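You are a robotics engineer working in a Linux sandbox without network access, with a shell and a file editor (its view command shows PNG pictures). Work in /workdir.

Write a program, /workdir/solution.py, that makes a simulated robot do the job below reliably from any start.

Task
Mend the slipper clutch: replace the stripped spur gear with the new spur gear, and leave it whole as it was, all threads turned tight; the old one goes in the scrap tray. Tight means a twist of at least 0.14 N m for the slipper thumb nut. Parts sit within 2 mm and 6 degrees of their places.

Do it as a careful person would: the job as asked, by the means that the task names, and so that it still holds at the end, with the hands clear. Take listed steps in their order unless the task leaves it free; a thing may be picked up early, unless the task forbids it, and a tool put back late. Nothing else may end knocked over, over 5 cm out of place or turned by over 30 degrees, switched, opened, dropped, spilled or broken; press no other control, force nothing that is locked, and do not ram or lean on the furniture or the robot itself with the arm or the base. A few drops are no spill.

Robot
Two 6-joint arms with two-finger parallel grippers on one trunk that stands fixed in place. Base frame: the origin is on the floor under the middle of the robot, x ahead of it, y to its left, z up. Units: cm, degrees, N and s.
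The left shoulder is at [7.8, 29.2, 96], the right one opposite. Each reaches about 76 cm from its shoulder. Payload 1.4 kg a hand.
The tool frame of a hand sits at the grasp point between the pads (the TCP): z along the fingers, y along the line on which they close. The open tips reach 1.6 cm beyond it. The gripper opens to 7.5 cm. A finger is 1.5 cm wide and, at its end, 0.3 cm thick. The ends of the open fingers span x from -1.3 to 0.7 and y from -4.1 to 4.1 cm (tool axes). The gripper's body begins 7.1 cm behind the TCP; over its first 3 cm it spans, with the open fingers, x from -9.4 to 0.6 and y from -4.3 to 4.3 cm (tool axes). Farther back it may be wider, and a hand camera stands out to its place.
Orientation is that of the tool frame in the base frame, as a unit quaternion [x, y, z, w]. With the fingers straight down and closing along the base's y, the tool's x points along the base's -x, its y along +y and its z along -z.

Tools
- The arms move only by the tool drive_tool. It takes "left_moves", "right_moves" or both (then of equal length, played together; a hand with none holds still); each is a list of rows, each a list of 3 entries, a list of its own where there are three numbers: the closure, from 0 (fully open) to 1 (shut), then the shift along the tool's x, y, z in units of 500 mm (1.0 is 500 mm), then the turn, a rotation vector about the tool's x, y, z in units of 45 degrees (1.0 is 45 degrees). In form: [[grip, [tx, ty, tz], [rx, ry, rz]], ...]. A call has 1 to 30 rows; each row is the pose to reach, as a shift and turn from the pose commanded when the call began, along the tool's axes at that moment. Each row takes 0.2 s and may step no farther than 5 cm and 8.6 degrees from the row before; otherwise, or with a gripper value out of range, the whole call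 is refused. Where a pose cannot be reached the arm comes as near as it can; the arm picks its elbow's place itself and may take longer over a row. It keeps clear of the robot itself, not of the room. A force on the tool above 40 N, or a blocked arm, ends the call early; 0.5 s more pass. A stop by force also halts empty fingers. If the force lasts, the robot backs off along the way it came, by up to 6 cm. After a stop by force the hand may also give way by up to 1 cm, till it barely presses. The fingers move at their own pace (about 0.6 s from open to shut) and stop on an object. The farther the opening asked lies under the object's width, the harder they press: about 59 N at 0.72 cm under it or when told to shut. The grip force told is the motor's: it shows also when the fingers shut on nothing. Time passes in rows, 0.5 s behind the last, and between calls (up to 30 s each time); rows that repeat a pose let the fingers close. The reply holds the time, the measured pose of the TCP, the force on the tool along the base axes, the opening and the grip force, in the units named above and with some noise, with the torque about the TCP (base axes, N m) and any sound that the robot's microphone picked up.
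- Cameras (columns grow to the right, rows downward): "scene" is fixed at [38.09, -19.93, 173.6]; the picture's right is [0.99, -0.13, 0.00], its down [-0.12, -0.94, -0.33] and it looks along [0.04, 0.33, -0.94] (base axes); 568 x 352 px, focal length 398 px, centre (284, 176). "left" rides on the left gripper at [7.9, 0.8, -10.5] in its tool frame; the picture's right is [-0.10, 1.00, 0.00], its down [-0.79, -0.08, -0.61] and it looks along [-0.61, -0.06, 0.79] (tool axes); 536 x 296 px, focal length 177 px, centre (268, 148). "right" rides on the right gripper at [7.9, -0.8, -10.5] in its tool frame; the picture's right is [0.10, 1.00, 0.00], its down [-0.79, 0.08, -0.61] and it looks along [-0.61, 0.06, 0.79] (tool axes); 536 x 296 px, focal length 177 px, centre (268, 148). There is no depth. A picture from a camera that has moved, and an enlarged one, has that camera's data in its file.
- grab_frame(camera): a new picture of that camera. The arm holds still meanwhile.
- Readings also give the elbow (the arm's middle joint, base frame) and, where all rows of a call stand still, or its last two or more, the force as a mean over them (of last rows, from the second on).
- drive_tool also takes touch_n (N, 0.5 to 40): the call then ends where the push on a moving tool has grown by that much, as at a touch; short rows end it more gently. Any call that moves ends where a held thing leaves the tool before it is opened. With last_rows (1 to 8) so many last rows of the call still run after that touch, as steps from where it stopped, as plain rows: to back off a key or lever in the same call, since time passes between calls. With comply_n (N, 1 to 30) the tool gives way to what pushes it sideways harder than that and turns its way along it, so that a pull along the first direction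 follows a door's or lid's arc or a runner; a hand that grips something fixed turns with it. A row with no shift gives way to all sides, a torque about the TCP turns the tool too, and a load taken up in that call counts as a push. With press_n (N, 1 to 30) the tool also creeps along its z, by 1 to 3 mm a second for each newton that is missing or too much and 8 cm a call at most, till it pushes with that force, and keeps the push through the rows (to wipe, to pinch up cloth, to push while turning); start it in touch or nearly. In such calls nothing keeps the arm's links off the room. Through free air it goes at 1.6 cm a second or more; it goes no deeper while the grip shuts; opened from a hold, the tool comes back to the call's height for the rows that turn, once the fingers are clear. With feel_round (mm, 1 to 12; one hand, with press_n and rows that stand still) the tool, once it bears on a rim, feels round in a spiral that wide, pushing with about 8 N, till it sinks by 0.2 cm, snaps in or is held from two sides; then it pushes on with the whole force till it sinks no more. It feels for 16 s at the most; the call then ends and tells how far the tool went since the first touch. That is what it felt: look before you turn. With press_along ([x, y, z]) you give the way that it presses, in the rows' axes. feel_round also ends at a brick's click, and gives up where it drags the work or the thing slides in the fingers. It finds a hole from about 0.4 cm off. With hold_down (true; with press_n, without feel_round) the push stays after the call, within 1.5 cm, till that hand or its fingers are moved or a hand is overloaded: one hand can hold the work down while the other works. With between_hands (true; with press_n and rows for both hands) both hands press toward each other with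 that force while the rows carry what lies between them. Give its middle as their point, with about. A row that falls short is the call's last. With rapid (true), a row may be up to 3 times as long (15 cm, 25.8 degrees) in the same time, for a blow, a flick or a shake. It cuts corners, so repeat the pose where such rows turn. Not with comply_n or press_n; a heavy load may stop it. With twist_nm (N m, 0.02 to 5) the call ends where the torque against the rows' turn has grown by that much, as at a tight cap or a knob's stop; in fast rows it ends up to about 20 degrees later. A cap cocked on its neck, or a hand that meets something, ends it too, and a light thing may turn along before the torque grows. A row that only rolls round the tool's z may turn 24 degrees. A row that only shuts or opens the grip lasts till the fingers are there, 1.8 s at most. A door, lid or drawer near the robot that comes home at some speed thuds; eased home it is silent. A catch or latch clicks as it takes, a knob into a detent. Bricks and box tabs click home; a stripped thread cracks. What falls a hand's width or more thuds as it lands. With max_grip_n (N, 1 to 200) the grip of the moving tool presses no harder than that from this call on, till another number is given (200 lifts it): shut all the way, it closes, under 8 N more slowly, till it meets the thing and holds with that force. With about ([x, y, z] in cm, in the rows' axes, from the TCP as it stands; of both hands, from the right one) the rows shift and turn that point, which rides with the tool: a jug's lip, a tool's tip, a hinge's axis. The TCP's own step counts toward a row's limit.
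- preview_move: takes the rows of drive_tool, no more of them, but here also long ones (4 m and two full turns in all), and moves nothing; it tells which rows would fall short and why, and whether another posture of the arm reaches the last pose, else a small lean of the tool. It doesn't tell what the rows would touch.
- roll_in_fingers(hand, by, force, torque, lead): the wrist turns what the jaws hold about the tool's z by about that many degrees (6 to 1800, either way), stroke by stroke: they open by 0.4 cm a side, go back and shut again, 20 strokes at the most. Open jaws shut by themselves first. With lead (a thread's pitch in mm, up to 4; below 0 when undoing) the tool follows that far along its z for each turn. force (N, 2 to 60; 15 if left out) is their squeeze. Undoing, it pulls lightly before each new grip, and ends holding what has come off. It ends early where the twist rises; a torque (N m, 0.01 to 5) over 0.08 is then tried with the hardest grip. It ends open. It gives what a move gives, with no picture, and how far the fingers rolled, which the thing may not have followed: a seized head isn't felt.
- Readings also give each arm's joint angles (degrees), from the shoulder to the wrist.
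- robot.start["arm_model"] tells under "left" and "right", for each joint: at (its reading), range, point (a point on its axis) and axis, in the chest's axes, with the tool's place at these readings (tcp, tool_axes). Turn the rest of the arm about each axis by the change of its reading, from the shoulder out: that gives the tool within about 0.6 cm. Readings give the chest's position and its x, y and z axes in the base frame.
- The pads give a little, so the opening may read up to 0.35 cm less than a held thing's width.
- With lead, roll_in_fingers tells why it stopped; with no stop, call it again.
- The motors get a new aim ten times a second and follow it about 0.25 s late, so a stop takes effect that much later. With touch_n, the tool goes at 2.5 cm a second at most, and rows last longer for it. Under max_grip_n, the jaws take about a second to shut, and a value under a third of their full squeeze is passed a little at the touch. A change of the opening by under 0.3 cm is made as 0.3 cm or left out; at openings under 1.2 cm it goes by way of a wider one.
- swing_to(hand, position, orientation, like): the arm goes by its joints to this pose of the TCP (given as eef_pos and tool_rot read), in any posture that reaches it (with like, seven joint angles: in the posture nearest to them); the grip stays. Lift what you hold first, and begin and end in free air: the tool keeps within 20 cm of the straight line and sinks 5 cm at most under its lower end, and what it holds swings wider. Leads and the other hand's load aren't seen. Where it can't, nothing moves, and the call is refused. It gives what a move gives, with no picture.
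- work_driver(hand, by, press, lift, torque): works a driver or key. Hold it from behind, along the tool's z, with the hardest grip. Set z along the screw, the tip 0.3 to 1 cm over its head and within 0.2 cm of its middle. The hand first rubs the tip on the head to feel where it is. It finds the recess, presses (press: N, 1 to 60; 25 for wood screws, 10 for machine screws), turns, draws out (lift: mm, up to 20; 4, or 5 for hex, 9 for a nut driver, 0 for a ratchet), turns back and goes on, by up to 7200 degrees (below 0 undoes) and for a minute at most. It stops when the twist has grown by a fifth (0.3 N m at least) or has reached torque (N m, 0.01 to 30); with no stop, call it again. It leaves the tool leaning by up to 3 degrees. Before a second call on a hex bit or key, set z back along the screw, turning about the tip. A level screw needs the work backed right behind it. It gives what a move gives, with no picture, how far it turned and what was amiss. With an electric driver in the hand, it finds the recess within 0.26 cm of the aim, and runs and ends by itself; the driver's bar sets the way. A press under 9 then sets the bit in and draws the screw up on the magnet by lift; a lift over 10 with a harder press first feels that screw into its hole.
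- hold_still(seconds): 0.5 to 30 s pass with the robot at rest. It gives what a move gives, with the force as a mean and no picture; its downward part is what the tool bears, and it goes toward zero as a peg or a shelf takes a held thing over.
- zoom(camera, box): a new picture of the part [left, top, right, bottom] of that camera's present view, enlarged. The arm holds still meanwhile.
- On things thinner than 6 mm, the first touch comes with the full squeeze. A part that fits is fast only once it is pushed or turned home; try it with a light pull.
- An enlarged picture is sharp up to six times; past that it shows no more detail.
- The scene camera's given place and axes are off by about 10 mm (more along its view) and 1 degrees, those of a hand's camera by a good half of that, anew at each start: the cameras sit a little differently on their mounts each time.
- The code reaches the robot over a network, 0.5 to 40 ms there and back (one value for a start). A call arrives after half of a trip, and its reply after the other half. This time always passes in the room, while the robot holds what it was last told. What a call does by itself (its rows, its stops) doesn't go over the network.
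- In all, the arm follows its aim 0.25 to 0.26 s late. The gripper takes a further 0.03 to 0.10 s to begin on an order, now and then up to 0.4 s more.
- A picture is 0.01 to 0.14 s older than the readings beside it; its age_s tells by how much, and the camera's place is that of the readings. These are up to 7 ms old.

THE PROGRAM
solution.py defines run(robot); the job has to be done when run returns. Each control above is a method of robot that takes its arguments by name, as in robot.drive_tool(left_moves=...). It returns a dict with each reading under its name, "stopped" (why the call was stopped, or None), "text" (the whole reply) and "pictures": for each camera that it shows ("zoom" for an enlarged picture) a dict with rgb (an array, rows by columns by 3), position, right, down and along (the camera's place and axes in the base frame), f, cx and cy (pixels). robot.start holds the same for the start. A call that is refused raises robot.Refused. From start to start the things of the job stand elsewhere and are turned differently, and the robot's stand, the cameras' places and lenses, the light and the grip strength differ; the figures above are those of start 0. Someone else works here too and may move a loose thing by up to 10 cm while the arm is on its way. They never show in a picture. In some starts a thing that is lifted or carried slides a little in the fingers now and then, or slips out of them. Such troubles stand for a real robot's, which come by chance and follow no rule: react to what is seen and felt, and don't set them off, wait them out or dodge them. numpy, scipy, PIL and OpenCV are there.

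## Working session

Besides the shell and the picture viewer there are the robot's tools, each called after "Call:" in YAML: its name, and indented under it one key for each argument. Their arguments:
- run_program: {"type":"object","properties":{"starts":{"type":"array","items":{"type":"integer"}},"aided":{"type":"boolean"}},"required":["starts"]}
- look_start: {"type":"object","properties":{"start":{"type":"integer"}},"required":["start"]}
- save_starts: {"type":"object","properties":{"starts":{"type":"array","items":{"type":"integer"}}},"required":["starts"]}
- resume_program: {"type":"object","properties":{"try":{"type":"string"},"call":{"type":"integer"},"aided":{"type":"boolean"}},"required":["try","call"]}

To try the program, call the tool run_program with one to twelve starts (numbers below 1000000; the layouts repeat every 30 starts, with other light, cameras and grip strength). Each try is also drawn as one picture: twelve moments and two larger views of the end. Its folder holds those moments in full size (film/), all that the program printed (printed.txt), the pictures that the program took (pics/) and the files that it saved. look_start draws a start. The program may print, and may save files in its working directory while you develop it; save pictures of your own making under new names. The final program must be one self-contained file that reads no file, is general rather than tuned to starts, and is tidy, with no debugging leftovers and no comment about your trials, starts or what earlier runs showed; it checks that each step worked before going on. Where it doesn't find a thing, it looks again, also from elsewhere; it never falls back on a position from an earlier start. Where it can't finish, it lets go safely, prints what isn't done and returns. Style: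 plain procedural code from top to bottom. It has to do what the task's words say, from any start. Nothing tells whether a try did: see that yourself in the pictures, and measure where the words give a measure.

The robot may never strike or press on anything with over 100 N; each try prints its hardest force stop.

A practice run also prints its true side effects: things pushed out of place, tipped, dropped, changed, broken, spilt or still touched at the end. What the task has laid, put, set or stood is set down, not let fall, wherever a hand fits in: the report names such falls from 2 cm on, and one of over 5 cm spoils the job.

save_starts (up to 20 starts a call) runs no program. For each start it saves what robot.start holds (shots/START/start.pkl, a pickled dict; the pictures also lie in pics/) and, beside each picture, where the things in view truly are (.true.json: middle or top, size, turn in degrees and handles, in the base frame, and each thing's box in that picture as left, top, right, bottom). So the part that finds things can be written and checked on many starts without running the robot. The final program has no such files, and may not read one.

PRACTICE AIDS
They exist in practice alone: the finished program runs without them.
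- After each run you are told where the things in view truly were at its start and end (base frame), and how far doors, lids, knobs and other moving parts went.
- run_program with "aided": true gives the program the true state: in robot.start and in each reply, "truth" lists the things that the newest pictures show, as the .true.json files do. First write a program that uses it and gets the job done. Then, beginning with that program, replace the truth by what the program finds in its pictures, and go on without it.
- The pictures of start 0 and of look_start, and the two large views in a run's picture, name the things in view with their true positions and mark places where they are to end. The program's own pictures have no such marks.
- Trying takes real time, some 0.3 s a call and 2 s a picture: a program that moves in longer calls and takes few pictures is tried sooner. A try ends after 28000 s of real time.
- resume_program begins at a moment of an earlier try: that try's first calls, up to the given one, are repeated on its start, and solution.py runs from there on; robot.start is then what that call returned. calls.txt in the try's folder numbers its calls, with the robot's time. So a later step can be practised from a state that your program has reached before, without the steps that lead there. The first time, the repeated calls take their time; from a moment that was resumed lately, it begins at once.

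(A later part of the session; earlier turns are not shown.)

```bash
cd /workdir && sed -n 1080,1500p solution.py
```

```text
            foot = down * (MAT_HALF[axis] - TABLE / np.tan(lean) - 2.65 * np.cos(lean))
            pose = frame(foot + [0, 0, TABLE + 2.65 * np.sin(lean)], turn(np.cross([0, 0, 1], down) * lean))
            shift = on_level(view, pixel, middle_of(name, pose)[2]) - middle_of(name, pose)
            if abs(shift[axis]) < 1.2:
                guesses.append(frame(shift) @ pose)
    return guesses


def fit_loose(view, name, guesses, reach, least):
    """The pose of a part that lies about as one of these guesses has it and shows enough of its outline, or None."""
    poses = search_part(view, name, [pose for guess in guesses for pose in spun(name, guess)], reach)
    spin, fits = 0.3 if name in SPINS else 1e-4, []
    for pose in poses[:5]:
        if lean_of(pose) < 1:
            fit, share = refine_part(view, name, pose, [1, 1, 0.003, 0.0005, 0.0005, spin])
            fits.append((share + 0.12, share, fit))
        if "gear" in name:
            fit, share = refine_part(view, name, pose, [1, 1, 0.15, 0.1, 0.1, spin], reaches=(5, 4, 3, 3, 2, 2))
            fits += [(share, share, fit)] if lean_of(fit) > 6 else []
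    _, share, pose = max(fits, key=lambda fit: fit[0], default=(0, 0, frame()))
    return pose if share > least and looks_right(view, name, pose, share) else None


def part_view(arm, name, point):
    """A picture that is enlarged to show a part at this point with some room around it."""
    distance = norm(point - carry(true_pose(arm), arm["eye"][:3, 3]))
    return close_view(arm, point, np.clip(1.55 * distance / (2 * SOLIDS[name][0][0] + 2.6), 2, 6))


def look_from(arm, target, swing=0):
    """Bring the hand's camera to a place from which it sees this point from afar. Returns its view, or None."""
    heading = outward(arm, target) + swing + job["sidestep"]
    poses = []
    for tilt in (20, 5, 35, -8):
        back = 29 * np.tan(np.radians(tilt + 17)) - 13.1 * np.cos(np.radians(tilt - 53))
        poses.append(hand_pose(target * [1, 1, 0] + yaw_matrix(heading) @ [-back, 0, 20], heading, tilt))
    pose = first_usable(arm, poses, finger_gap(arm), rooms=[1.5], lift=0)
    if pose is None:
        return None
    travel(arm, pose)
    return locate(arm)


def spot_part(arm, name, views):
    """Look closer at the likeliest patches of a part's colour in these views; note where the part lies."""
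    radius, height = SOLIDS[name][0][0], SOLIDS[name][-1][2]
    size, tried = 2.2 * radius ** 2 + radius * height, []
    spots = [spot for view in views for spot in colour_spots(view, name, height / 2) if 0.06 < spot[2] / size < 2.5]
    for _, place, _ in sorted(spots, key=lambda spot: abs(np.log(spot[2] / size))):
        if len(tried) < 3 and all(norm(place - other) > 1 for other in tried):
            tried.append(place)
            close = part_view(arm, name, place)
            pose = fit_loose(close, name, resting_guesses(close, name, project(close, place)), 40, 0.48)
            if pose is not None:
                job["lying"][name] = pose
                return True
    return False


def search(name):
    """Look for a loose part or the tray with the left hand's camera, from one place after another."""
    arm = take_turn("left")
    set_fingers(arm, arm["opening"] if arm["holds"] else FULL_OPENING)
    job["lying"].pop(name, None)
    for x, y, swing in ((7, -5, 0), (-9, 7, 0), (5, 6, 20), (-9, -4, 0), (14, -11, -20), (-3, -14, -30), (16, 5, 25)):
        nearer = look_from(arm, np.array([x, y, 0.0]), swing)
        if nearer:
            wide = wide_view(arm)
            tray_seen = find_tray(wide)
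            if tray_seen if name == "tray" else spot_part(arm, name, [nearer, wide]):
                return
    job["missing"] = name
    raise RuntimeError("the %s is nowhere to be seen" % name)


def rest_pose(arm):
    place, heading = ([26, 32, 101], 5) if arm["side"] == "left" else ([15, -49, 101], -65)
    return inv(job["mat"]) @ hand_pose(place, heading, 10)


def take_turn(side):
    """One arm works at a time; the other waits at its own side."""
    if job["working"] != side:
        travel(job[job["working"]], rest_pose(job[job["working"]]))
        job["working"] = side
    arm = job[side]
    for target in ([0, -6, 0], [8, -3, 0], [-8, -3, 0]):
        if not arm["calibrated"] and look_from(arm, np.array(target, float)):
            calibrate_eye(arm)
            forget_offsets(arm)
            locate(arm)
            view = wide_view(arm)
            forget_offsets(arm)
            learn_offsets(arm, inv(match_board(view, 7, [0])[0]) @ view["tool"])
    if not arm["calibrated"]:
        raise RuntimeError("the %s hand's camera cannot make out its fingers" % side)
    return arm


def survey(_):
    """Find the mat, the tray and the new gear."""
    arm = job["left"]
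    move(job["right"], rest_pose(job["right"]))
    for place, heading, tilt in LOOKOUTS:
        move(arm, inv(job["mat"]) @ hand_pose(place, heading, tilt))
        if not arm["calibrated"]:
            calibrate_eye(arm)
        if arm["calibrated"] and find_mat(arm):
            search("new gear")
            if "tray" not in job:
                search("tray")
            return
    raise RuntimeError("the mat with the transmission is nowhere to be seen")


# ---------------------------------------------------------------- handling the parts

OPENINGS = {"nut": 3.6, "spring": 2.8, "plate": 3.1, "old gear": 6.6, "new gear": 6.7}
GRIP_HEIGHTS = {"nut": 0.18, "spring": 0.35, "plate": 0.45, "old gear": 0.12, "new gear": 0.14}
CARRYING_GRIP = 45


def grip_pose(name, heading, tilt):
    """The tool's pose in a part's frame, with the fingers' lowest corner just over its foot."""
    height = GRIP_HEIGHTS[name] + 0.6 * abs(np.sin(np.radians(tilt)))
    return hand_pose([0, 0, height], heading, tilt) @ frame([0, 0, -1.6])


def strain(arm, pose):
    """How far a tool pose is from the arm's easiest one, in degrees."""
    easiest = hand_pose(pose[:3, 3], outward(arm, pose[:3, 3]) + job["sidestep"], 15)
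    step = np.degrees(gap(pose, easiest)[3:])
    return norm(step * [1, 1, 0.5])


def in_sight(arm, tool, point):
    """Whether the hand's camera, at this tool pose, sees a point past the transmission."""
    sight = np.linspace(point, carry(tool, arm["eye"][:3, 3]), 25)[2:]
    return min(block_distance(sight, block).min() for block in TRANSMISSION + clutch_blocks()) > 0.4


def grips(arm, name, pose, tilts):
    """Tool poses that grip a part at this pose, the easiest first."""
    ranked = [(strain(arm, tool) + 2 * abs(tilt - tilts[0]), tool) for tilt in tilts for heading in range(0, 360, 10)
              for tool in [pose @ grip_pose(name, heading, tilt)] if strain(arm, tool) < 85]
    return [tool for _, tool in sorted(ranked, key=lambda each: each[0])]


def placings(arm, hold, place, leans=(0,)):
    """Tool poses that bring a held part upright, or nearly, until it or a fingertip rests at this place's level."""
    ranked = []
    body = np.vstack([carry(hold[1], part_points(hold[0])), finger_points(1, WIDTHS[hold[0]]) - [0, 0, 0.1]])
    for lean in leans:
        tool = inv(hold[1])
        tool = frame(rotation=turn(tool[:3, 1] * -np.radians(lean))) @ tool
        for spin in range(0, 360, 10):
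            pose = frame(place - [0, 0, carry(tool, body)[:, 2].min()], yaw_matrix(spin)) @ tool
            ranked.append((strain(arm, pose) + 4 * abs(lean), strain(arm, pose), pose))
    return [pose for _, awkward, pose in sorted(ranked, key=lambda each: each[0]) if awkward < 55]


def held_part(arm):
    return true_pose(arm) @ arm["holds"][1]


def between_pads(pose):
    """Shut fingers centre a round part and set its axis along their pads."""
    axis = unit(pose[:3, 2] * [1, 0, 1])
    return frame(pose[:3, 3] * [1, 0, 1], turn(np.cross(pose[:3, 2], axis)) @ pose[:3, :3])


def close_on(arm, name, pose, others=()):
    """Shut the fingers on a resting part, check its width and note how it sits in the hand."""
    set_fingers(arm, 0, max_grip_n=CARRYING_GRIP)
    if abs(finger_gap(arm) - WIDTHS[name]) > 0.3:
        raise RuntimeError("the fingers missed the %s" % name)
    locate(arm)
    view = part_view(arm, name, middle_of(name, pose))
    pose = view["tool"] @ between_pads(inv(view["tool"]) @ pose)
    if lean_of(pose) < 5:
        fit, share = fit_resting(view, name, pose[:3, 3], 25, others)
        if share > 0.36 and norm(fit[:3, 3] - pose[:3, 3]) < 0.45:
            pose = fit
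    arm["holds"] = (name, between_pads(inv(view["tool"]) @ pose))


def check_hold(arm):
    """See how the part sits in the fingers now, since it may have slid or tipped."""
    name, hold = arm["holds"]
    view = part_view(arm, name, middle_of(name, held_part(arm)))
    was = view["tool"] @ hold
    doubt = [0.2, 0.2, 0.2, 0.06, 0.06, 0.3 if name in SPINS else 1e-4]
    pose, share = was, 0
    for tips in ([0], [-8, 8, -17, 17, -27, 27]):
        starts = [start for tip in np.radians(tips)
                  for start in spun(name, nudged(was, np.r_[0, 0, 0, view["tool"][:3, 1] * tip]))]
        if share < 0.5:
            fits = [refine_part(view, name, start, doubt, prior=frame(was[:3, 3], start[:3, :3]))
                    for start in search_part(view, name, starts, 40, level=False)[:3]]
            pose, share = max([(pose, share)] + fits, key=lambda fit: fit[1] + 0.08 * (fit[0] is pose))
    slid = np.cross(middle_of(name, pose) - middle_of(name, was), unit(was[:3, 3] - view["pose"][:3, 3]))
    tipped = np.degrees(norm(np.cross(pose[:3, 2], was[:3, 2])))
    if share > 0.36 and (norm(slid) > 0.05 or tipped > 5):
        arm["holds"] = (name, between_pads(inv(view["tool"]) @ pose))


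def look_again(arm, name):
    """Fit a loose part where it was last seen; tells how far it has moved, or forgets its place."""
    was = job["lying"].pop(name)
    view = part_view(arm, name, middle_of(name, was))
    pose = fit_loose(view, name, [was] + resting_guesses(view, name, project(view, middle_of(name, was))), 50, 0.4)
    if pose is None:
        raise RuntimeError("the %s is not where it was" % name)
    job["lying"][name] = pose
    return norm(pose[:3, 3] - was[:3, 3]) + 3 * norm(pose[:3, 2] - was[:3, 2])


def plan_pick(name, sides):
    """The first of these hands that gets at a loose part, with its pose and opening; best with the part in sight."""
    pose, fingers = job["lying"][name], hand_points(job["left"], [WIDTHS[name], OPENINGS[name]])[0]
    for side in sides:
        tools = [tool for tool in grips(job[side], name, pose, (15, 25, 5, 33, -5)) if reaches(job[side], [tool])]
        tools.sort(key=lambda tool: floor_distance(carry(tool, fingers)).min() < 0.03)
        if tools:
            arm = take_turn(side)
            sighted = [tool for tool in tools if in_sight(arm, tool, middle_of(name, pose))]
            for choice, opening in ((sighted, OPENINGS[name]), (tools, OPENINGS[name]), (tools, WIDTHS[name] + 0.9)):
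                tool = first_usable(arm, choice, [WIDTHS[name], opening], [name], rooms=(0.9, 0.5, 0.2))
                if tool is not None:
                    return arm, tool, opening
    del job["lying"][name]
    raise RuntimeError("no hand can get at the %s" % name)


def pick_up(name, sides=("left", "right")):
    """Grip a loose part where it lies now, and lift it. Returns the arm that holds it."""
    for _ in range(4):
        if name not in job["lying"]:
            search(name)
        pose = job["lying"][name]
        arm, tool, opening = plan_pick(name, sides)
        set_fingers(arm, opening)
        travel(arm, raised(tool, 3))
        locate(arm)
        if not in_sight(arm, tool, middle_of(name, pose)) or look_again(arm, name) < 0.6:
            shift = job["lying"][name][:3, 3] - pose[:3, 3]
            approach(arm, frame(shift) @ tool, 1.8, 0.2)
            close_on(arm, name, job["lying"].pop(name))
            rise(arm, 3, 0.8)
            check_hold(arm)
            return arm
    raise RuntimeError("the %s does not stay in one place" % name)


def set_down(arm, tool, opening):
    """Lower the held part until it rests, let go of it and see that it lies there."""
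    name, hold = arm["holds"]
    goal = tool @ hold
    travel(arm, raised(tool, 2.2))
    locate(arm)
    check_hold(arm)
    tool = goal @ inv(arm["holds"][1])
    for depth in (0.1, 0.35, 0.6):
        move(arm, raised(tool, -depth), 0.4)
        if held_part(arm)[2, 3] < goal[2, 3] + 0.12:
            break
    place = held_part(arm)[:3, 3]
    job["lying"][name] = frame(place - [0, 0, floor_distance(place)])
    relax(arm)
    arm["holds"] = None
    set_fingers(arm, opening)
    rise(arm, 3)
    locate(arm)
    look_again(arm, name)


def park(arm, side="left"):
    """Stand the held part on a free place of the mat from which the hand of this side can take it."""
    name, taker = arm["holds"][0], job[side]
    places = block_points(np.arange(-19, 15, 1.5), np.arange(-10.5, 11, 1.5), [0])
    radius = SOLIDS[name][0][0]
    room = np.minimum(obstacle_distance(places) - radius, np.min(MAT_HALF - np.abs(places[:, :2]), 1) - radius + 1.5)
    span = norm((carry(job["mat"], places) - taker["points"][0])[:, :2], axis=1)
    cost = 3 * np.maximum(4 - room, 0) + 0.5 * np.abs(span - 40) + 0.2 * norm(places - SHAFT, axis=1)
    handy = []
    for number in np.argsort(cost):
        place = places[number]
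        easy = frame(place) @ grip_pose(name, outward(taker, place), 15)
        if (room[number] > 1.2 and in_sight(taker, easy, place) and reaches(taker, [easy, raised(easy, 3)])
                and clearance(taker, [easy], OPENINGS[name]) > 0.8):
            handy.append(place)
    for leans in ([0], [-10, 10], [-20, 20], [-30, 30]):
        for place in handy[:8] + handy[8::4]:
            tools = placings(arm, arm["holds"], place, leans)[:8]
            tool = first_usable(arm, tools, [WIDTHS[name], OPENINGS[name]], held=arm["holds"], rooms=[0.8])
            if tool is not None:
                set_down(arm, tool, OPENINGS[name])
                return
    raise RuntimeError("no free place for the %s" % name)


def tray_tilt(arm, name):
    """The least tilt of the grip with which the arm reaches over the tray."""
    for tilt in (15, 22):
        tools = placings(arm, (name, inv(grip_pose(name, 0, tilt))), job["tray"][:3, 3] + [0, 0, 3.5])
        if any(reaches(arm, [tool]) for tool in tools[:8]):
            return tilt
    return 30


def tray_placing(arm, hold):
    """The tool pose that lays a held gear in the tray, or None."""
    middle = job["tray"][:3, 3] + [0, 0, TRAY_FLOOR]
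    nearer = middle - yaw_matrix(outward(arm, middle))[:, 0] * 1.0
    for leans in ((0,), (5, 10), (15, 20)):
        tools = [tool for place in (middle, nearer) for tool in placings(arm, hold, place, leans)]
        tool = first_usable(arm, tools, [WIDTHS[hold[0]], 6.2], held=hold, rooms=(0.7, 0.35), lift=3.5)
        if tool is not None:
            return tool
    return None


def in_tray(pose):
    return np.all(np.abs(carry(inv(job["tray"]), pose[:3, 3])[:2]) < TRAY_HALF - 2.2)


def put_in_tray(arm):
    """Lay the held gear in the tray. Tells whether this hand, as it holds the gear, reached there."""
    for _ in range(3):
        tool, was = tray_placing(arm, arm["holds"]), job["tray"]
        if tool is None:
            return False
        travel(arm, raised(tool, 3.5))
        locate(arm)
        if not find_tray(wide_view(arm)):
            search("tray")
            take_turn(arm["side"])
        if norm(job["tray"][:3, 3] - was[:3, 3]) < 0.6:
            set_down(arm, tool, 6.2)
            return True
    raise RuntimeError("the tray does not stay in one place")


# ---------------------------------------------------------------- work on the shaft
# job["stack"] holds the parts on the shaft, from below, with their heights; job["shaft"] is the foot of its axis.

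SEATING_TWIST, LEAST_TWIST, AIMED_TWIST = 0.17, 0.2, 0.27
SPINNING_GRIP, FULL_GRIP = 24, 200
DEGREES_PER_CM = 3600
WRIST = np.array([0, 0, 0, 1, 1, 0])


def seat(name):
    """The pose of a part on the shaft: where it is, or else where it comes to rest."""
    return frame(job["shaft"] + [0, 0, job["stack"].get(name, LOOSE_NUT_SEAT if name == "nut" else SEATS[name])])


def stacked(without=None):
    return [("shaft", frame(job["shaft"]))] + [(name, seat(name)) for name in job["stack"] if name != without]


def shaft_view(arm, height):
    locate(arm)
    distance = norm(job["shaft"] + [0, 0, height] - carry(true_pose(arm), arm["eye"][:3, 3]))
    return close_view(arm, job["shaft"] + [0, 0, height], np.clip(distance / 4.2, 2, 6))


def fit_on_shaft(arm, view, name, height):
    """Where the shaft, or a part that is taken to be at this height on it, shows in a view, or None."""
    others = [thing for thing in stacked() if thing[0] != name]
    others += [(arm["holds"][0], held_part(arm))] if arm["holds"] else []
    pose, share = fit_resting(view, name, job["shaft"] + [0, 0, height], 40, others)
    return pose[:3, 3] if share > 0.33 else None


def find_shaft(arm, view, doubted=None):
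    """Measure where the shaft stands, by itself or by a wide part that is known to be on it."""
    for name in ("plate", "new gear", "old gear", "shaft"):
        if name == "shaft" or name in job["stack"] and name != doubted:
            place = fit_on_shaft(arm, view, name, job["stack"].get(name, 0))
            if place is not None and norm(place[:2] - job["shaft"][:2]) < 1.5:
                job["shaft"] = place * [1, 1, 0]
                return
    raise RuntimeError("the shaft is not where it was")


def check_stack(arm, name):
    """Look whether, and how high, a part sits on the shaft. Notes its height and returns it, or None."""
    view, expected = shaft_view(arm, 8.8), seat(name)[2, 3]
    job["stack"][name] = expected
    find_shaft(arm, view, name)
    eye = view["pose"][:3, 3]
    for height in (expected, SEATS[name], THREAD_FOOT):
        place = fit_on_shaft(arm, view, name, height)
        if place is not None:
            sight = place - eye
            place = eye + sight * np.dot((job["shaft"] - eye)[:2], sight[:2]) / np.dot(sight[:2], sight[:2])
            if norm((place - job["shaft"])[:2]) < 0.2 and abs(place[2] - height) < 0.5:
                levels = (height, SEATS[name], place[2])
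                job["stack"][name] = next(level for level in levels if abs(level - place[2]) < 0.2)
                return job["stack"][name]
    del job["stack"][name]
    job["missing"] = name
    return None


def over_shaft(tool):
    """A tool pose at the shaft, raised until the fingertips are well over its end."""
    return raised(tool, SHAFT_TIP + 1.8 - carry(tool, [0, 0, 1.6])[2])


def shaft_grip(arm, name, tilts):
    tools = grips(arm, name, seat(name), tilts)
    tool = first_usable(arm, tools, [WIDTHS[name], OPENINGS[name]], ["clutch"], lift=SHAFT_TIP + 1.8 - SEATS[name])
    if tool is None:
        raise RuntimeError("the left hand cannot get at the %s" % name)
    return inv(seat(name)) @ tool


def lift_off(arm):
    """Draw the held part up over the shaft's end."""
```

```bash
cd /workdir && sed -n 1500,1890p solution.py
```

```text
    """Draw the held part up over the shaft's end."""
    name = arm["holds"][0]
    rise(arm, SHAFT_TIP + 1.2 - held_part(arm)[2, 3], 0.6)
    del job["stack"][name]
    check_hold(arm)


def take_off(name, tilts=(15, 22, 30)):
    """Lift the topmost part off the shaft."""
    arm = take_turn("left")
    grip = shaft_grip(arm, name, tilts)
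    set_fingers(arm, OPENINGS[name])
    travel(arm, over_shaft(seat(name) @ grip))
    if check_stack(arm, name) is None:
        raise RuntimeError("the %s is not on the shaft" % name)
    approach(arm, seat(name) @ grip, 1.5, 0.2)
    close_on(arm, name, seat(name), stacked(name))
    lift_off(arm)


def lowering_angles(arm, goal):
    """Joint angles that bring the held part's foot to this point by the shoulder and the wrist alone."""
    angles, foot, moving = read_angles(arm), arm["holds"][1][:3, 3], [1, 3, 4]
    for _ in range(3):
        here = carry(true_pose(arm, angles), foot)
        slopes = [(carry(true_pose(arm, angles + 1e-3 * axis), foot) - here) / 1e-3 for axis in np.eye(6)[moving]]
        angles[moving] += np.linalg.solve(np.transpose(slopes), goal - here)
    return angles


def line_up(arm, goal):
    """Trim the wrist, run-up by run-up, until the shoulder alone will lower the held part onto this point."""
    lead, seen = FRICTION.copy(), False
    for _ in range(20):
        wanted = lowering_angles(arm, goal)
        off = WRIST * np.abs(wanted - read_angles(arm)) > 0.0032
        if off.any():
            aim = np.where(off, wanted + lead - DROOP, arm["aim"])
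            back = aim - off * (2 * FRICTION + 0.016)
            check_stop(arm, send(arm, [back, back, aim, aim]))
            lead += 0.3 * off * (wanted - read_angles(arm))
        elif seen:
            return True
        else:
            locate(arm)
        seen = not off.any()
    return False


def plunge(arm, goal, depth):
    """Lower the held part by the shoulder alone; no other joint can then slip and lead it astray."""
    resting = np.where(WRIST, read_angles(arm) - DROOP, arm["aim"])
    low = resting.copy()
    low[1] = lowering_angles(arm, goal - [0, 0, depth])[1] + FRICTION[1] - DROOP[1]
    check_stop(arm, send(arm, np.linspace(resting, low, 6)))


def rub(arm, goal):
    """Circle the wrist a little, so that a bore that rests on the shaft's rim finds its way."""
    middle = np.where(WRIST, lowering_angles(arm, goal) - DROOP, arm["aim"])
    aims = [middle + (FRICTION + 0.002 * (1 + angle / np.pi)) * [0, 0, 0, np.cos(angle), np.sin(angle), 0]
            for angle in np.arange(24) * np.pi / 4]
    check_stop(arm, send(arm, aims + [middle]))


def has_entered(arm):
    name = arm["holds"][0]
    locate(arm)
    check_hold(arm)
    return held_part(arm)[2, 3] < SHAFT_TIP - min(0.3, 0.55 * (SHAFT_TIP - seat(name)[2, 3]))


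def slide_down(arm, tool):
    """Lower the held part along the shaft to this tool pose, rubbing it loose if it catches on the way."""
    name = arm["holds"][0]
    job["stack"][name] = seat(name)[2, 3]
    for depth, slack in ((0.15, 0.12), (0.3, 0.12), (0.4, 0.3), (0.5, 0.3)):
        if true_pose(arm)[2, 3] > tool[2, 3] + slack:
            if depth > 0.3:
                locate(arm)
                rub(arm, job["shaft"] + [0, 0, held_part(arm)[2, 3]])
            move(arm, raised(tool, -depth), 0.4)
    relax(arm)


def shaft_placing(arm):
    """How the held part is best turned on the shaft, or None if it sits too badly in the hand."""
    name, hold = arm["holds"]
    tool = first_usable(arm, placings(arm, arm["holds"], seat(name)[:3, 3]), [WIDTHS[name], OPENINGS[name]],
                        ["clutch"], lift=SHAFT_TIP + 2.6 - SEATS[name])
    return None if tool is None else (tool @ hold)[:3, :3]


def put_on(arm):
    """Bring the held part's bore over the shaft's end and slide it down to its seat; the fingers keep hold."""
    name = arm["holds"][0]

    def tool_at(height):
        return frame(job["shaft"] + [0, 0, height], upright) @ inv(arm["holds"][1])

    for _ in range(4):
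        upright, hold = shaft_placing(arm), arm["holds"][1]
        if upright is None:
            break
        travel(arm, tool_at(SHAFT_TIP + 2.6))
        view = shaft_view(arm, 9.5)
        check_hold(arm)
        find_shaft(arm, view)
        if norm(gap(arm["holds"][1], hold)[3:]) > 0.1 and lean_of(held_part(arm)) > 5:
            continue
        move(arm, tool_at(SHAFT_TIP + 0.55), 0.45)
        relax(arm)
        locate(arm)
        mouth = job["shaft"] + yaw_matrix(outward(arm, job["shaft"])) @ [-0.02, 0, SHAFT_TIP - 0.05]
        if not line_up(arm, mouth):
            continue
        plunge(arm, mouth, 0.7)
        entered = has_entered(arm)
        if not entered:
            rub(arm, mouth)
        if entered or has_entered(arm):
            slide_down(arm, tool_at(seat(name)[2, 3]))
            return
        rise(arm, 1.5, 0.6)
    park(arm)
    raise RuntimeError("the %s does not go on the shaft as it is held" % name)


# ---------------------------------------------------------------- turning the nut

def plan_strokes(arm):
    """The headings between which the hand can swing about the shaft, and its tilt."""
    middle = outward(arm, job["shaft"])
    for half, tilt in ((72, 15), (72, 20), (60, 15), (60, 22), (48, 25), (36, 25)):
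        tools = [seat("nut") @ grip_pose("nut", middle + swing, tilt) for swing in np.linspace(-half, half, 7)]
        way = tools + [over_shaft(tools[0]), over_shaft(tools[-1])]
        if reaches(arm, way) and clearance(arm, way, OPENINGS["nut"], ["clutch"]) > 0.8 and body_allows(arm, tools):
            return middle - half, middle + half, tilt
    raise RuntimeError("the left hand cannot swing about the nut")


def heading_of(arm):
    return wrap(bearing(true_pose(arm)[:, 1]) - 90, 360)


def swing(arm, centre, end, tilt, step=7.5, **options):
    """Swing the hand about the nut's axis to this heading, shifting to this centre on the way."""
    start, begin = true_pose(arm), heading_of(arm)
    offset = start[:3, 3] - (frame(centre) @ grip_pose("nut", begin, tilt))[:3, 3]
    shares = np.cumsum([0.5] + [1] * int(abs(end - begin) / step) + [0.5])
    poses = [frame(centre + offset * (1 - share)) @ grip_pose("nut", begin + share * (end - begin), tilt)
             for share in shares / shares[-1]]
    stopped = drive(arm, joint_path(arm, poses), **options)
    return heading_of(arm) - begin, stopped


def nut_centre(arm, tilt):
    """The point of the nut's axis about which the hand now stands."""
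    return true_pose(arm)[:3, 3] - grip_pose("nut", heading_of(arm), tilt)[:3, 3]


def swing_back(arm, height, end, tilt, trim):
    """Swing the open fingers back for the next stroke; the trim learns by how much they miss."""
    centre = job["shaft"] + [0, 0, height]
    set_fingers(arm, OPENINGS["nut"])
    swing(arm, centre + trim, end, tilt)
    miss = centre - nut_centre(arm, tilt)
    trim[:] = np.clip(trim + 0.6 * miss, -0.6, 0.6)


def grip_nut(arm, force):
    set_fingers(arm, 0, max_grip_n=force)
    if abs(finger_gap(arm) - WIDTHS["nut"]) > 0.3:
        raise RuntimeError("the fingers missed the nut")


def stroke(arm, end, tilt, press, **options):
    """Turn the gripped nut to this heading, following its thread."""
    height = nut_centre(arm, tilt)[2] + (end - heading_of(arm)) / DEGREES_PER_CM - press
    return swing(arm, job["shaft"] + [0, 0, height], end, tilt, **options)


def come_to_nut(arm, heading, tilt):
    grip = grip_pose("nut", heading, tilt)
    set_fingers(arm, OPENINGS["nut"])
    travel(arm, over_shaft(seat("nut") @ grip))
    if check_stack(arm, "nut") is None:
        raise RuntimeError("the nut is not on the shaft")
    approach(arm, raised(seat("nut") @ grip, -0.1), 1.5, 0.25)


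def comes_off(arm):
    """Pull lightly at the held nut. Tells whether it rises and leaves the plate behind; if not, lets it down again."""
    find_shaft(arm, shaft_view(arm, 8.8))
    start, place = true_pose(arm), job["shaft"]
    move(arm, raised(start, 0.8), 0.4)
    find_shaft(arm, shaft_view(arm, 8.8))
    risen, dragged = true_pose(arm)[2, 3] - start[2, 3], norm(job["shaft"] - place)
    if risen > 0.25 and dragged < 0.4 * risen:
        return True
    job["shaft"] = place
    move(arm, raised(start, -0.15), 0.4)
    return False


def undo_nut():
    """Turn the nut anticlockwise, stroke by stroke, and lift it off without letting go once it is loose."""
    arm = take_turn("left")
    first, last, tilt = plan_strokes(arm)
    come_to_nut(arm, first, tilt)
    trim, force = np.zeros(3), FULL_GRIP
    while job["stack"]["nut"] < LAST_THREAD - 0.003:
        grip_nut(arm, force)
        end = min(last, first + (LAST_THREAD - job["stack"]["nut"]) * DEGREES_PER_CM)
        job["stack"]["nut"] += stroke(arm, end, tilt, 0.05)[0] / DEGREES_PER_CM
        force = SPINNING_GRIP
        swing_back(arm, job["stack"]["nut"] - 0.15, first, tilt, trim)
    for _ in range(12):
        grip_nut(arm, CARRYING_GRIP)
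        angle, _ = stroke(arm, last, tilt, 0.05)
        job["stack"]["nut"] = min(job["stack"]["nut"] + angle / DEGREES_PER_CM, LOOSE_NUT_SEAT)
        close_on(arm, "nut", seat("nut"), stacked("nut"))
        if comes_off(arm):
            lift_off(arm)
            return
        arm["holds"] = None
        swing_back(arm, job["stack"]["nut"] - 0.15, first, tilt, trim)
    raise RuntimeError("the nut does not come off")


def tighten(arm, end, tilt, idle):
    """Turn the gripped nut on in small steps while its twist grows. Returns the highest twist that was felt."""
    twists, highest = [0.0] * 4, 0.0
    for _ in range(45):
        if highest >= AIMED_TWIST or np.mean(twists[-4:]) < highest - 0.1 or heading_of(arm) < end + 4:
            break
        stroke(arm, heading_of(arm) - 4, tilt, 0.05)
        twists.append(reading(arm, "torque")[2] - idle)
        highest = max(highest, np.mean(twists[-4:]))
    return highest


def screw_down(arm):
    """Turn the nut clockwise until it bears on the spring, then tighten it to a measured twist."""
    first, last, tilt = plan_strokes(arm)
    if not arm["holds"]:
        come_to_nut(arm, last, tilt)
    arm["holds"] = None
    trim, idles, bears, twist = np.zeros(3), [0.06], False, 0
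    turned = DEGREES_PER_CM * (LOOSE_NUT_SEAT - job["stack"]["nut"])
    for _ in range(int(3600 / (last - first))):
        if bears:
            grip_nut(arm, FULL_GRIP)
            twist = tighten(arm, first, tilt, np.median(idles))
            bears = twist > LEAST_TWIST / 2
            if twist > LEAST_TWIST:
                break
        else:
            grip_nut(arm, SPINNING_GRIP if turned < 1500 else CARRYING_GRIP)
            angle, stopped = stroke(arm, first, tilt, 0.2 if turned < 700 else 0.05, twist_nm=SEATING_TWIST)
            turned, bears = turned - angle, stopped or turned > 2600
            idles += [] if stopped else [reading(arm, "torque")[2]]
        job["stack"]["nut"] = max(LOOSE_NUT_SEAT - turned / DEGREES_PER_CM, SEATS["nut"])
        swing_back(arm, job["stack"]["nut"] - 0.1, last, tilt, trim)
    set_fingers(arm, OPENINGS["nut"])
    move(arm, over_shaft(true_pose(arm)), 1.0)
    job["stack"]["nut"] = SEATS["nut"]
    if check_stack(arm, "nut") != SEATS["nut"] or twist <= LEAST_TWIST:
        raise RuntimeError("the nut is not tight on its seat")
    print("The nut holds against a twist of %.2f N m." % twist)


# ---------------------------------------------------------------- the job

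def holder(name):
    return next((job[side] for side in ("left", "right") if job[side]["holds"] and job[side]["holds"][0] == name), None)


def look_for_missing():
    """A part that slipped out of the fingers, or is not found on the table, may be on the shaft."""
    name = job["missing"]
    if name in SEATS and all(SEATS[other] < SEATS[name] for other in job["stack"] if other != name):
        arm = take_turn("left")
        travel(arm, over_shaft(seat(name) @ shaft_grip(arm, name, (15, 22, 30))))
        check_stack(arm, name)
    job["missing"] = None


def remove(name):
    """Take a part off the shaft and stand it on the mat."""
    if name in job["stack"] and not holder(name):
        if name == "nut":
            undo_nut()
        else:
            take_off(name)
    if holder(name):
        park(holder(name))
    elif name not in job["lying"]:
        search(name)


def scrap(name):
    """Take the stripped gear off the shaft and lay it in the tray, if need be with a new grip or the other hand."""
    arm = job["left"]
    if name in job["stack"] and not holder(name):
        take_off(name, (tray_tilt(arm, name), 22, 15))
    arm = holder(name) or pick_up(name)
    for sides in (("left", "right"), ("right", "left"), None):
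        if put_in_tray(arm) or not sides:
            break
        park(arm, sides[0])
        arm = pick_up(name, sides)
    if holder(name) or not in_tray(job["lying"][name]):
        raise RuntimeError("the %s is not in the tray" % name)


def fit(name):
    """Put a part on the shaft; the nut is screwed tight."""
    arm = job["left"]
    if name != "nut" and seat(name)[2, 3] != SEATS[name]:
        take_off(name)
    if name not in job["stack"]:
        if (holder(name) or pick_up(name)) is not arm:
            park(job["right"])
            pick_up(name, ["left"])
        put_on(arm)
    if name == "nut":
        screw_down(arm)
        return
    arm["holds"] = None
    set_fingers(arm, OPENINGS[name])
    move(arm, over_shaft(true_pose(arm)), 0.8)
    if check_stack(arm, name) != SEATS[name]:
        raise RuntimeError("the %s is not on its seat" % name)


STEPS = [(survey, None, "find the transmission and the new gear"),
         (remove, "nut", "take off the thumb nut"), (remove, "spring", "take off the spring"),
         (remove, "plate", "take off the outer plate"), (scrap, "old gear", "put the stripped gear in the scrap tray"),
         (fit, "new gear", "put on the new gear"), (fit, "plate", "put the outer plate back"),
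         (fit, "spring", "put the spring back"), (fit, "nut", "screw the thumb nut tight")]


def back_off():
    """After a setback: open empty fingers and rise clear of the work."""
    arm = job[job["working"]]
    if not arm["holds"] and arm["opening"] == 0:
        set_fingers(arm, max(finger_gap(arm) + 1.5, 3.6))
    tool = true_pose(arm)
    at_shaft = norm((carry(tool, [0, 0, 1.6]) - job["shaft"])[:2]) < 3
    height = SHAFT_TIP + 3.5 - tool[2, 3] if at_shaft else 5.5 - tool[2, 3]
    if height > 0.5:
        rise(arm, height, 0.8)
    if arm["holds"]:
        job["stack"].pop(arm["holds"][0], None)


def persist(step, name):
    """Do a step, going at it again after each setback, then also from other sides. Tells whether it got done."""
    for attempt, sidestep in enumerate((0, 0, 25, -25, 0, 40, -40)):
        job["sidestep"] = sidestep
        try:
            if attempt:
                back_off()
                look_for_missing()
            step(name)
            return True
        except (RuntimeError, ValueError, job["robot"].Refused) as setback:
            print("Setback:", setback)
    return False


def clear_hands(_):
    """Stand down whatever is still held, and take the working arm away."""
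    arm = job[job["working"]]
    back_off()
    if arm["holds"]:
        park(arm)
    travel(arm, rest_pose(arm))


def run(robot):
    job.update({"robot": robot, "readings": dict(robot.start), "mat": frame([0, 0, MAT_HEIGHT]), "lying": {},
                "shaft": SHAFT, "stack": {name: SEATS[name] for name in ("old gear", "plate", "spring", "nut")},
                "working": "left", "missing": None})
    job.update(left=make_arm("left"), right=make_arm("right"))
    for number, (step, name, words) in enumerate(STEPS):
        if not persist(step, name):
            print("Not done:", "; ".join(words for _, _, words in STEPS[number:]))
            break
    persist(clear_hands, None)
```

Call:
run_program:
  starts: [210,211,212,213,214,215,216,217,218,219,220,221]

```text
start 210: the program ran to its end; ended at 696 s after 390 calls; force stops 0; side effects: none; picture: runs/039_start210/film.png
truly, at the start (base frame, cm): new spur gear middle [44.3, -4.8, 77.0], turned -91.0 degrees; outer slipper plate middle [45.0, 13.2, 84.5], turned -45.0 degrees; slipper thumb nut middle [45.0, 13.2, 86.9], turned -45.0 degrees; stripped spur gear middle [45.0, 13.2, 83.5], turned -45.0 degrees; scrap tray top [57.1, 4.0, 77.0], turned -45.0 degrees; transmission middle [43.3, 14.9, 81.9], turned -45.0 degrees; repair board middle [44.3, 12.5, 76.2], turned -45.0 degrees; scrap tray middle [57.1, 4.0, 77.8], turned -45.0 degrees; slipper leaflet middle [65.8, 34.5, 88.3], turned -56.0 degrees
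truly, at the end (base frame, cm): new spur gear middle [45.1, 13.2, 83.5], turned -55.0 degrees; outer slipper plate middle [45.1, 13.2, 84.5], turned -48.0 degrees; slipper spring middle [45.1, 13.2, 85.7], turned -16.0 degrees; slipper thumb nut middle [45.1, 13.2, 86.9], turned -68.0 degrees; stripped spur gear middle [57.2, 3.9, 77.4], turned -35.0 degrees; scrap tray top [57.1, 4.0, 77.0], turned -45.0 degrees; transmission middle [43.4, 14.9, 81.9], turned -45.0 degrees; repair board middle [44.3, 12.5, 76.2], turned -45.0 degrees
Setback: the spring is not where it was
The nut holds against a twist of 0.28 N m.

start 211: the program ran to its end; ended at 966 s after 814 calls; force stops 1, the hardest at 40 N; side effects: none; picture: runs/039_start211/film.png
truly, at the start (base frame, cm): new spur gear middle [52.2, -5.0, 77.0], turned 128.0 degrees; outer slipper plate middle [48.6, 9.7, 84.5], turned -45.0 degrees; slipper thumb nut middle [48.6, 9.7, 86.9], turned -45.0 degrees; stripped spur gear middle [48.6, 9.7, 83.5], turned -45.0 degrees; scrap tray top [60.6, 0.5, 77.0], turned -45.0 degrees; transmission middle [46.9, 11.4, 81.9], turned -45.0 degrees; repair board middle [47.9, 9.0, 76.2], turned -45.0 degrees; scrap tray middle [60.6, 0.5, 77.8], turned -45.0 degrees; slipper leaflet middle [68.5, 27.7, 88.3], turned -54.0 degrees
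truly, at the end (base frame, cm): inner slipper plate middle [48.6, 9.6, 82.7], turned -41.0 degrees; new spur gear middle [37.3, 15.7, 77.0], turned 92.0 degrees; outer slipper plate middle [53.4, 16.0, 77.2], turned -36.0 degrees; slipper spring middle [45.0, 22.3, 77.2], turned -27.0 degrees; slipper thumb nut middle [37.7, 8.6, 77.1], turned -26.0 degrees; stripped spur gear middle [60.2, 0.7, 77.4], turned -29.0 degrees; scrap tray top [60.3, 1.0, 77.0], turned -43.0 degrees; transmission middle [46.9, 11.4, 81.9], turned -45.0 degrees; repair board middle [47.9, 9.0, 76.2], turned -45.0 degrees
Setback: the left arm was stopped: stopped in row 9 (left hand): the force on the tool passed its limit at 40 N (the readings are from after the stop); the commanded pose is now the measured one
Setback: the fingers missed the new gear
Setback: the fingers missed the new gear
Setback: the new gear does not go on the shaft as it is held
Setback: the new gear does not go on the shaft as it is held
Setback: the new gear does not go on the shaft as it is held
Setback: the new gear does not go on the shaft as it is held
Setback: the new gear does not go on the shaft as it is held
Not done: put on the new gear; put the outer plate back; put the spring back; screw the thumb nut tight

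start 212: the program ran to its end; ended at 686 s after 409 calls; force stops 0; side effects: none; picture: runs/039_start212/film.png
truly, at the start (base frame, cm): inner slipper plate middle [52.1, 20.3, 82.7], turned -45.0 degrees; new spur gear middle [47.9, 12.0, 77.0], turned 145.0 degrees; outer slipper plate middle [52.1, 20.3, 84.5], turned -45.0 degrees; slipper thumb nut middle [52.1, 20.3, 86.9], turned -45.0 degrees; stripped spur gear middle [52.1, 20.3, 83.5], turned -45.0 degrees; scrap tray top [64.1, 11.1, 77.0], turned -45.0 degrees; transmission middle [50.4, 22.0, 81.9], turned -45.0 degrees; repair board middle [51.4, 19.6, 76.2], turned -45.0 degrees
truly, at the end (base frame, cm): inner slipper plate middle [52.2, 20.3, 82.7], turned -47.0 degrees; new spur gear middle [52.2, 20.3, 83.5], turned 159.0 degrees; outer slipper plate middle [52.2, 20.3, 84.5], turned -52.0 degrees; slipper spring middle [52.2, 20.3, 85.7], turned -30.0 degrees; slipper thumb nut middle [52.1, 20.3, 86.9], turned -66.0 degrees; stripped spur gear middle [63.5, 11.1, 77.4], turned -32.0 degrees; scrap tray top [64.1, 11.1, 77.0], turned -45.0 degrees; transmission middle [50.4, 22.0, 81.9], turned -45.0 degrees; repair board middle [51.4, 19.6, 76.2], turned -45.0 degrees
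The nut holds against a twist of 0.28 N m.

start 213: the program ran to its end; ended at 684 s after 403 calls; force stops 0; side effects: none; picture: runs/039_start213/film.png
truly, at the start (base frame, cm): new spur gear middle [31.5, 10.0, 77.0], turned -51.0 degrees; outer slipper plate middle [41.5, 16.8, 84.5], turned -45.0 degrees; slipper thumb nut middle [41.5, 16.8, 86.9], turned -45.0 degrees; stripped spur gear middle [41.5, 16.8, 83.5], turned -45.0 degrees; scrap tray top [53.5, 7.6, 77.0], turned -45.0 degrees; transmission middle [39.8, 18.5, 81.9], turned -45.0 degrees; repair board middle [40.8, 16.1, 76.2], turned -45.0 degrees; scrap tray middle [53.5, 7.6, 77.8], turned -45.0 degrees; slipper leaflet middle [62.9, 37.4, 88.3], turned -52.0 degrees
truly, at the end (base frame, cm): new spur gear middle [41.5, 16.8, 83.5], turned -45.0 degrees; outer slipper plate middle [41.5, 16.8, 84.5], turned -54.0 degrees; slipper spring middle [41.5, 16.8, 85.7], turned -49.0 degrees; slipper thumb nut middle [41.5, 16.8, 86.9], turned -56.0 degrees; stripped spur gear middle [53.2, 7.5, 77.4], turned -32.0 degrees; scrap tray top [53.5, 7.6, 77.0], turned -45.0 degrees; transmission middle [39.8, 18.5, 81.9], turned -45.0 degrees; repair board middle [40.8, 16.1, 76.2], turned -45.0 degrees; slipper leaflet middle [62.9, 37.4, 88.3], turned -52.0 degrees; scrap tray middle [53.5, 7.6, 77.8], turned -45.0 degrees
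The nut holds against a twist of 0.29 N m.

start 214: the program ran to its end; ended at 646 s after 370 calls; force stops 0; side effects: none; picture: runs/039_start214/film.png
truly, at the start (base frame, cm): new spur gear middle [56.6, 21.8, 77.0], turned 108.0 degrees; outer slipper plate middle [48.6, 16.8, 84.5], turned -45.0 degrees; slipper thumb nut middle [48.6, 16.8, 86.9], turned -45.0 degrees; stripped spur gear middle [48.6, 16.8, 83.5], turned -45.0 degrees; scrap tray top [60.6, 7.6, 77.0], turned -45.0 degrees; transmission middle [46.9, 18.5, 81.9], turned -45.0 degrees; repair board middle [47.9, 16.1, 76.2], turned -45.0 degrees; scrap tray middle [60.6, 7.6, 77.8], turned -45.0 degrees; slipper leaflet middle [68.9, 37.4, 88.3], turned -42.0 degrees
truly, at the end (base frame, cm): new spur gear middle [48.6, 16.8, 83.5], turned 126.0 degrees; outer slipper plate middle [48.6, 16.8, 84.5], turned -49.0 degrees; slipper spring middle [48.6, 16.7, 85.7], turned -67.0 degrees; slipper thumb nut middle [48.6, 16.8, 86.9], turned -58.0 degrees; stripped spur gear middle [60.5, 7.7, 77.4], turned -35.0 degrees; scrap tray top [60.6, 7.6, 77.0], turned -45.0 degrees; transmission middle [46.9, 18.5, 81.9], turned -45.0 degrees; repair board middle [47.9, 16.1, 76.2], turned -45.0 degrees
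The nut holds against a twist of 0.28 N m.

start 215: the program ran to its end; ended at 699 s after 394 calls; force stops 0; side effects: none; picture: runs/039_start215/film.png
truly, at the start (base frame, cm): inner slipper plate middle [52.1, 13.2, 82.7], turned -45.0 degrees; new spur gear middle [46.8, 1.7, 77.0], turned 116.0 degrees; outer slipper plate middle [52.1, 13.2, 84.5], turned -45.0 degrees; slipper spring middle [52.1, 13.2, 85.7], turned -45.0 degrees; slipper thumb nut middle [52.1, 13.2, 86.9], turned -45.0 degrees; stripped spur gear middle [52.1, 13.2, 83.5], turned -45.0 degrees; scrap tray top [64.1, 4.0, 77.0], turned -45.0 degrees; transmission middle [50.4, 14.9, 81.9], turned -45.0 degrees; repair board middle [51.4, 12.5, 76.2], turned -45.0 degrees; scrap tray middle [64.1, 4.0, 77.8], turned -45.0 degrees
truly, at the end (base frame, cm): inner slipper plate middle [52.1, 13.3, 82.7], turned -49.0 degrees; new spur gear middle [52.1, 13.3, 83.5], turned 132.0 degrees; outer slipper plate middle [52.1, 13.3, 84.5], turned -48.0 degrees; slipper spring middle [52.2, 13.2, 85.7], turned -68.0 degrees; slipper thumb nut middle [52.1, 13.2, 86.9], turned -70.0 degrees; stripped spur gear middle [63.9, 4.1, 77.4], turned -41.0 degrees; scrap tray top [64.1, 4.0, 77.0], turned -45.0 degrees; transmission middle [50.4, 15.0, 81.9], turned -45.0 degrees; repair board middle [51.4, 12.5, 76.2], turned -45.0 degrees
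The nut holds against a twist of 0.29 N m.

start 216: the program ran to its end; ended at 680 s after 391 calls; force stops 0; side effects: none; picture: runs/039_start216/film.png
truly, at the start (base frame, cm): new spur gear middle [39.4, -6.9, 77.0], turned -72.0 degrees; outer slipper plate middle [45.0, 6.2, 84.5], turned -45.0 degrees; slipper thumb nut middle [45.0, 6.2, 86.9], turned -45.0 degrees; stripped spur gear middle [45.0, 6.2, 83.5], turned -45.0 degrees; scrap tray top [57.1, -3.0, 77.0], turned -45.0 degrees; transmission middle [43.3, 7.9, 81.9], turned -45.0 degrees; repair board middle [44.3, 5.4, 76.2], turned -45.0 degrees; scrap tray middle [57.1, -3.0, 77.8], turned -45.0 degrees
truly, at the end (base frame, cm): new spur gear middle [45.1, 6.2, 83.5], turned -64.0 degrees; outer slipper plate middle [45.1, 6.2, 84.5], turned -46.0 degrees; slipper spring middle [45.0, 6.2, 85.7], turned -52.0 degrees; slipper thumb nut middle [45.0, 6.2, 86.9], turned -37.0 degrees; stripped spur gear middle [56.7, -2.4, 77.4], turned -75.0 degrees; scrap tray top [57.1, -3.0, 77.0], turned -45.0 degrees; transmission middle [43.3, 7.9, 81.9], turned -45.0 degrees; repair board middle [44.3, 5.4, 76.2], turned -45.0 degrees
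The nut holds against a twist of 0.28 N m.

start 217: the program ran to its end; ended at 764 s after 464 calls; force stops 0; side effects: none; picture: runs/039_start217/film.png
truly, at the start (base frame, cm): inner slipper plate middle [52.1, 20.3, 82.7], turned -45.0 degrees; new spur gear middle [41.9, 14.2, 77.0], turned 113.0 degrees; outer slipper plate middle [52.1, 20.3, 84.5], turned -45.0 degrees; slipper thumb nut middle [52.1, 20.3, 86.9], turned -45.0 degrees; stripped spur gear middle [52.1, 20.3, 83.5], turned -45.0 degrees; scrap tray top [64.1, 11.1, 77.0], turned -45.0 degrees; transmission middle [50.4, 22.0, 81.9], turned -45.0 degrees; repair board middle [51.4, 19.6, 76.2], turned -45.0 degrees
truly, at the end (base frame, cm): new spur gear middle [52.2, 20.3, 83.5], turned 116.0 degrees; outer slipper plate middle [52.2, 20.3, 84.5], turned -52.0 degrees; slipper spring middle [52.2, 20.2, 85.7], turned -59.0 degrees; slipper thumb nut middle [52.1, 20.3, 86.9], turned -59.0 degrees; stripped spur gear middle [63.4, 11.2, 77.4], turned -36.0 degrees; scrap tray top [64.0, 11.2, 77.0], turned -44.0 degrees; transmission middle [50.4, 22.0, 81.9], turned -45.0 degrees; repair board middle [51.4, 19.6, 76.2], turned -45.0 degrees
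Setback: the old gear is not where it was
The nut holds against a twist of 0.27 N m.

start 218: the program ran to its end; ended at 460 s after 365 calls; force stops 0; side effects: slipper worn was dropped, not set down; picture: runs/039_start218/film.png
truly, at the start (base frame, cm): new spur gear middle [46.0, -0.7, 76.9], turned -140.0 degrees; outer slipper plate middle [52.1, 13.2, 84.5], turned -45.0 degrees; slipper thumb nut middle [52.1, 13.2, 86.9], turned -45.0 degrees; stripped spur gear middle [52.1, 13.2, 83.5], turned -45.0 degrees; scrap tray top [64.1, 4.0, 77.0], turned -45.0 degrees; transmission middle [50.4, 14.9, 81.9], turned -45.0 degrees; repair board middle [51.4, 12.5, 76.2], turned -45.0 degrees; scrap tray middle [64.1, 4.0, 77.8], turned -45.0 degrees
truly, at the end (base frame, cm): inner slipper plate middle [52.1, 13.2, 82.7], turned -45.0 degrees; new spur gear middle [45.9, -0.8, 76.9], turned -140.0 degrees; outer slipper plate middle [39.9, 19.6, 77.2], turned -48.0 degrees; slipper thumb nut middle [39.9, 13.2, 77.1], turned -23.0 degrees; stripped spur gear middle [66.6, 11.4, 78.5], turned -64.0 degrees; scrap tray top [64.2, 4.0, 77.0], turned -45.0 degrees; transmission middle [50.4, 14.9, 81.9], turned -45.0 degrees; repair board middle [51.4, 12.5, 76.2], turned -45.0 degrees
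Setback: the old gear slipped out of the fingers
Setback: the old gear is nowhere to be seen
Setback: no hand can get at the old gear
Setback: the old gear is not where it was
Setback: the old gear is nowhere to be seen
Setback: no hand can get at the old gear
Setback: the old gear is nowhere to be seen
Not done: put the stripped gear in the scrap tray; put on the new gear; put the outer plate back; put the spring back; screw the thumb nut tight

start 219: the program ran to its end; ended at 674 s after 401 calls; force stops 0; side effects: none; picture: runs/039_start219/film.png
truly, at the start (base frame, cm): new spur gear middle [42.1, 0.1, 77.0], turned -108.0 degrees; outer slipper plate middle [41.5, 16.8, 84.5], turned -45.0 degrees; slipper thumb nut middle [41.5, 16.8, 86.9], turned -45.0 degrees; stripped spur gear middle [41.5, 16.8, 83.5], turned -45.0 degrees; scrap tray top [53.5, 7.6, 77.0], turned -45.0 degrees; transmission middle [39.8, 18.5, 81.9], turned -45.0 degrees; repair board middle [40.8, 16.1, 76.2], turned -45.0 degrees; scrap tray middle [53.5, 7.6, 77.8], turned -45.0 degrees; slipper leaflet middle [60.6, 38.4, 88.3], turned -39.0 degrees
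truly, at the end (base frame, cm): new spur gear middle [41.5, 16.8, 83.5], turned -85.0 degrees; outer slipper plate middle [41.5, 16.8, 84.5], turned -53.0 degrees; slipper spring middle [41.5, 16.8, 85.7], turned -40.0 degrees; slipper thumb nut middle [41.5, 16.8, 86.9], turned -52.0 degrees; stripped spur gear middle [53.4, 7.6, 77.4], turned -45.0 degrees; scrap tray top [53.5, 7.6, 77.0], turned -45.0 degrees; transmission middle [39.8, 18.5, 81.9], turned -45.0 degrees; repair board middle [40.8, 16.0, 76.2], turned -45.0 degrees; slipper leaflet middle [60.6, 38.4, 88.3], turned -39.0 degrees
The nut holds against a twist of 0.21 N m.

start 220: the program ran to its end; ended at 686 s after 384 calls; force stops 0; side effects: none; picture: runs/039_start220/film.png
truly, at the start (base frame, cm): new spur gear middle [42.3, -13.2, 76.4], turned -80.0 degrees; outer slipper plate middle [45.0, 6.2, 84.5], turned -45.0 degrees; slipper thumb nut middle [45.0, 6.2, 86.9], turned -45.0 degrees; stripped spur gear middle [45.0, 6.2, 83.5], turned -45.0 degrees; scrap tray top [57.1, -3.0, 77.0], turned -45.0 degrees; transmission middle [43.3, 7.9, 81.9], turned -45.0 degrees; repair board middle [44.3, 5.4, 76.2], turned -45.0 degrees; scrap tray middle [57.1, -3.0, 77.8], turned -45.0 degrees
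truly, at the end (base frame, cm): new spur gear middle [45.1, 6.2, 83.5], turned -34.0 degrees; outer slipper plate middle [45.1, 6.2, 84.5], turned -48.0 degrees; slipper spring middle [45.0, 6.2, 85.7], turned -52.0 degrees; slipper thumb nut middle [45.1, 6.1, 86.9], turned -49.0 degrees; stripped spur gear middle [57.0, -2.9, 77.4], turned -25.0 degrees; scrap tray top [57.1, -3.0, 77.0], turned -45.0 degrees; transmission middle [43.4, 7.9, 81.9], turned -45.0 degrees; repair board middle [44.3, 5.4, 76.2], turned -45.0 degrees
The nut holds against a twist of 0.27 N m.

start 221: the program ran to its end; ended at 722 s after 404 calls; force stops 0; side effects: none; picture: runs/039_start221/film.png
truly, at the start (base frame, cm): new spur gear middle [42.6, -2.9, 77.0], turned 66.0 degrees; outer slipper plate middle [45.0, 13.2, 84.5], turned -45.0 degrees; slipper thumb nut middle [45.0, 13.2, 86.9], turned -45.0 degrees; stripped spur gear middle [45.0, 13.2, 83.5], turned -45.0 degrees; scrap tray top [57.1, 4.0, 77.0], turned -45.0 degrees; transmission middle [43.3, 14.9, 81.9], turned -45.0 degrees; repair board middle [44.3, 12.5, 76.2], turned -45.0 degrees; slipper leaflet middle [62.1, 39.3, 88.3], turned -62.0 degrees; scrap tray middle [57.1, 4.0, 77.8], turned -45.0 degrees
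truly, at the end (base frame, cm): new spur gear middle [45.1, 13.2, 83.5], turned 78.0 degrees; outer slipper plate middle [45.1, 13.2, 84.5], turned -48.0 degrees; slipper spring middle [45.1, 13.2, 85.7], turned -49.0 degrees; slipper thumb nut middle [45.1, 13.2, 86.9], turned -73.0 degrees; stripped spur gear middle [56.8, 3.9, 77.4], turned -35.0 degrees; scrap tray top [57.1, 4.0, 77.0], turned -45.0 degrees; transmission middle [43.4, 14.9, 81.9], turned -45.0 degrees; repair board middle [44.4, 12.5, 76.2], turned -45.0 degrees; slipper leaflet middle [62.1, 39.3, 88.3], turned -62.0 degrees
The nut holds against a twist of 0.30 N m.
```

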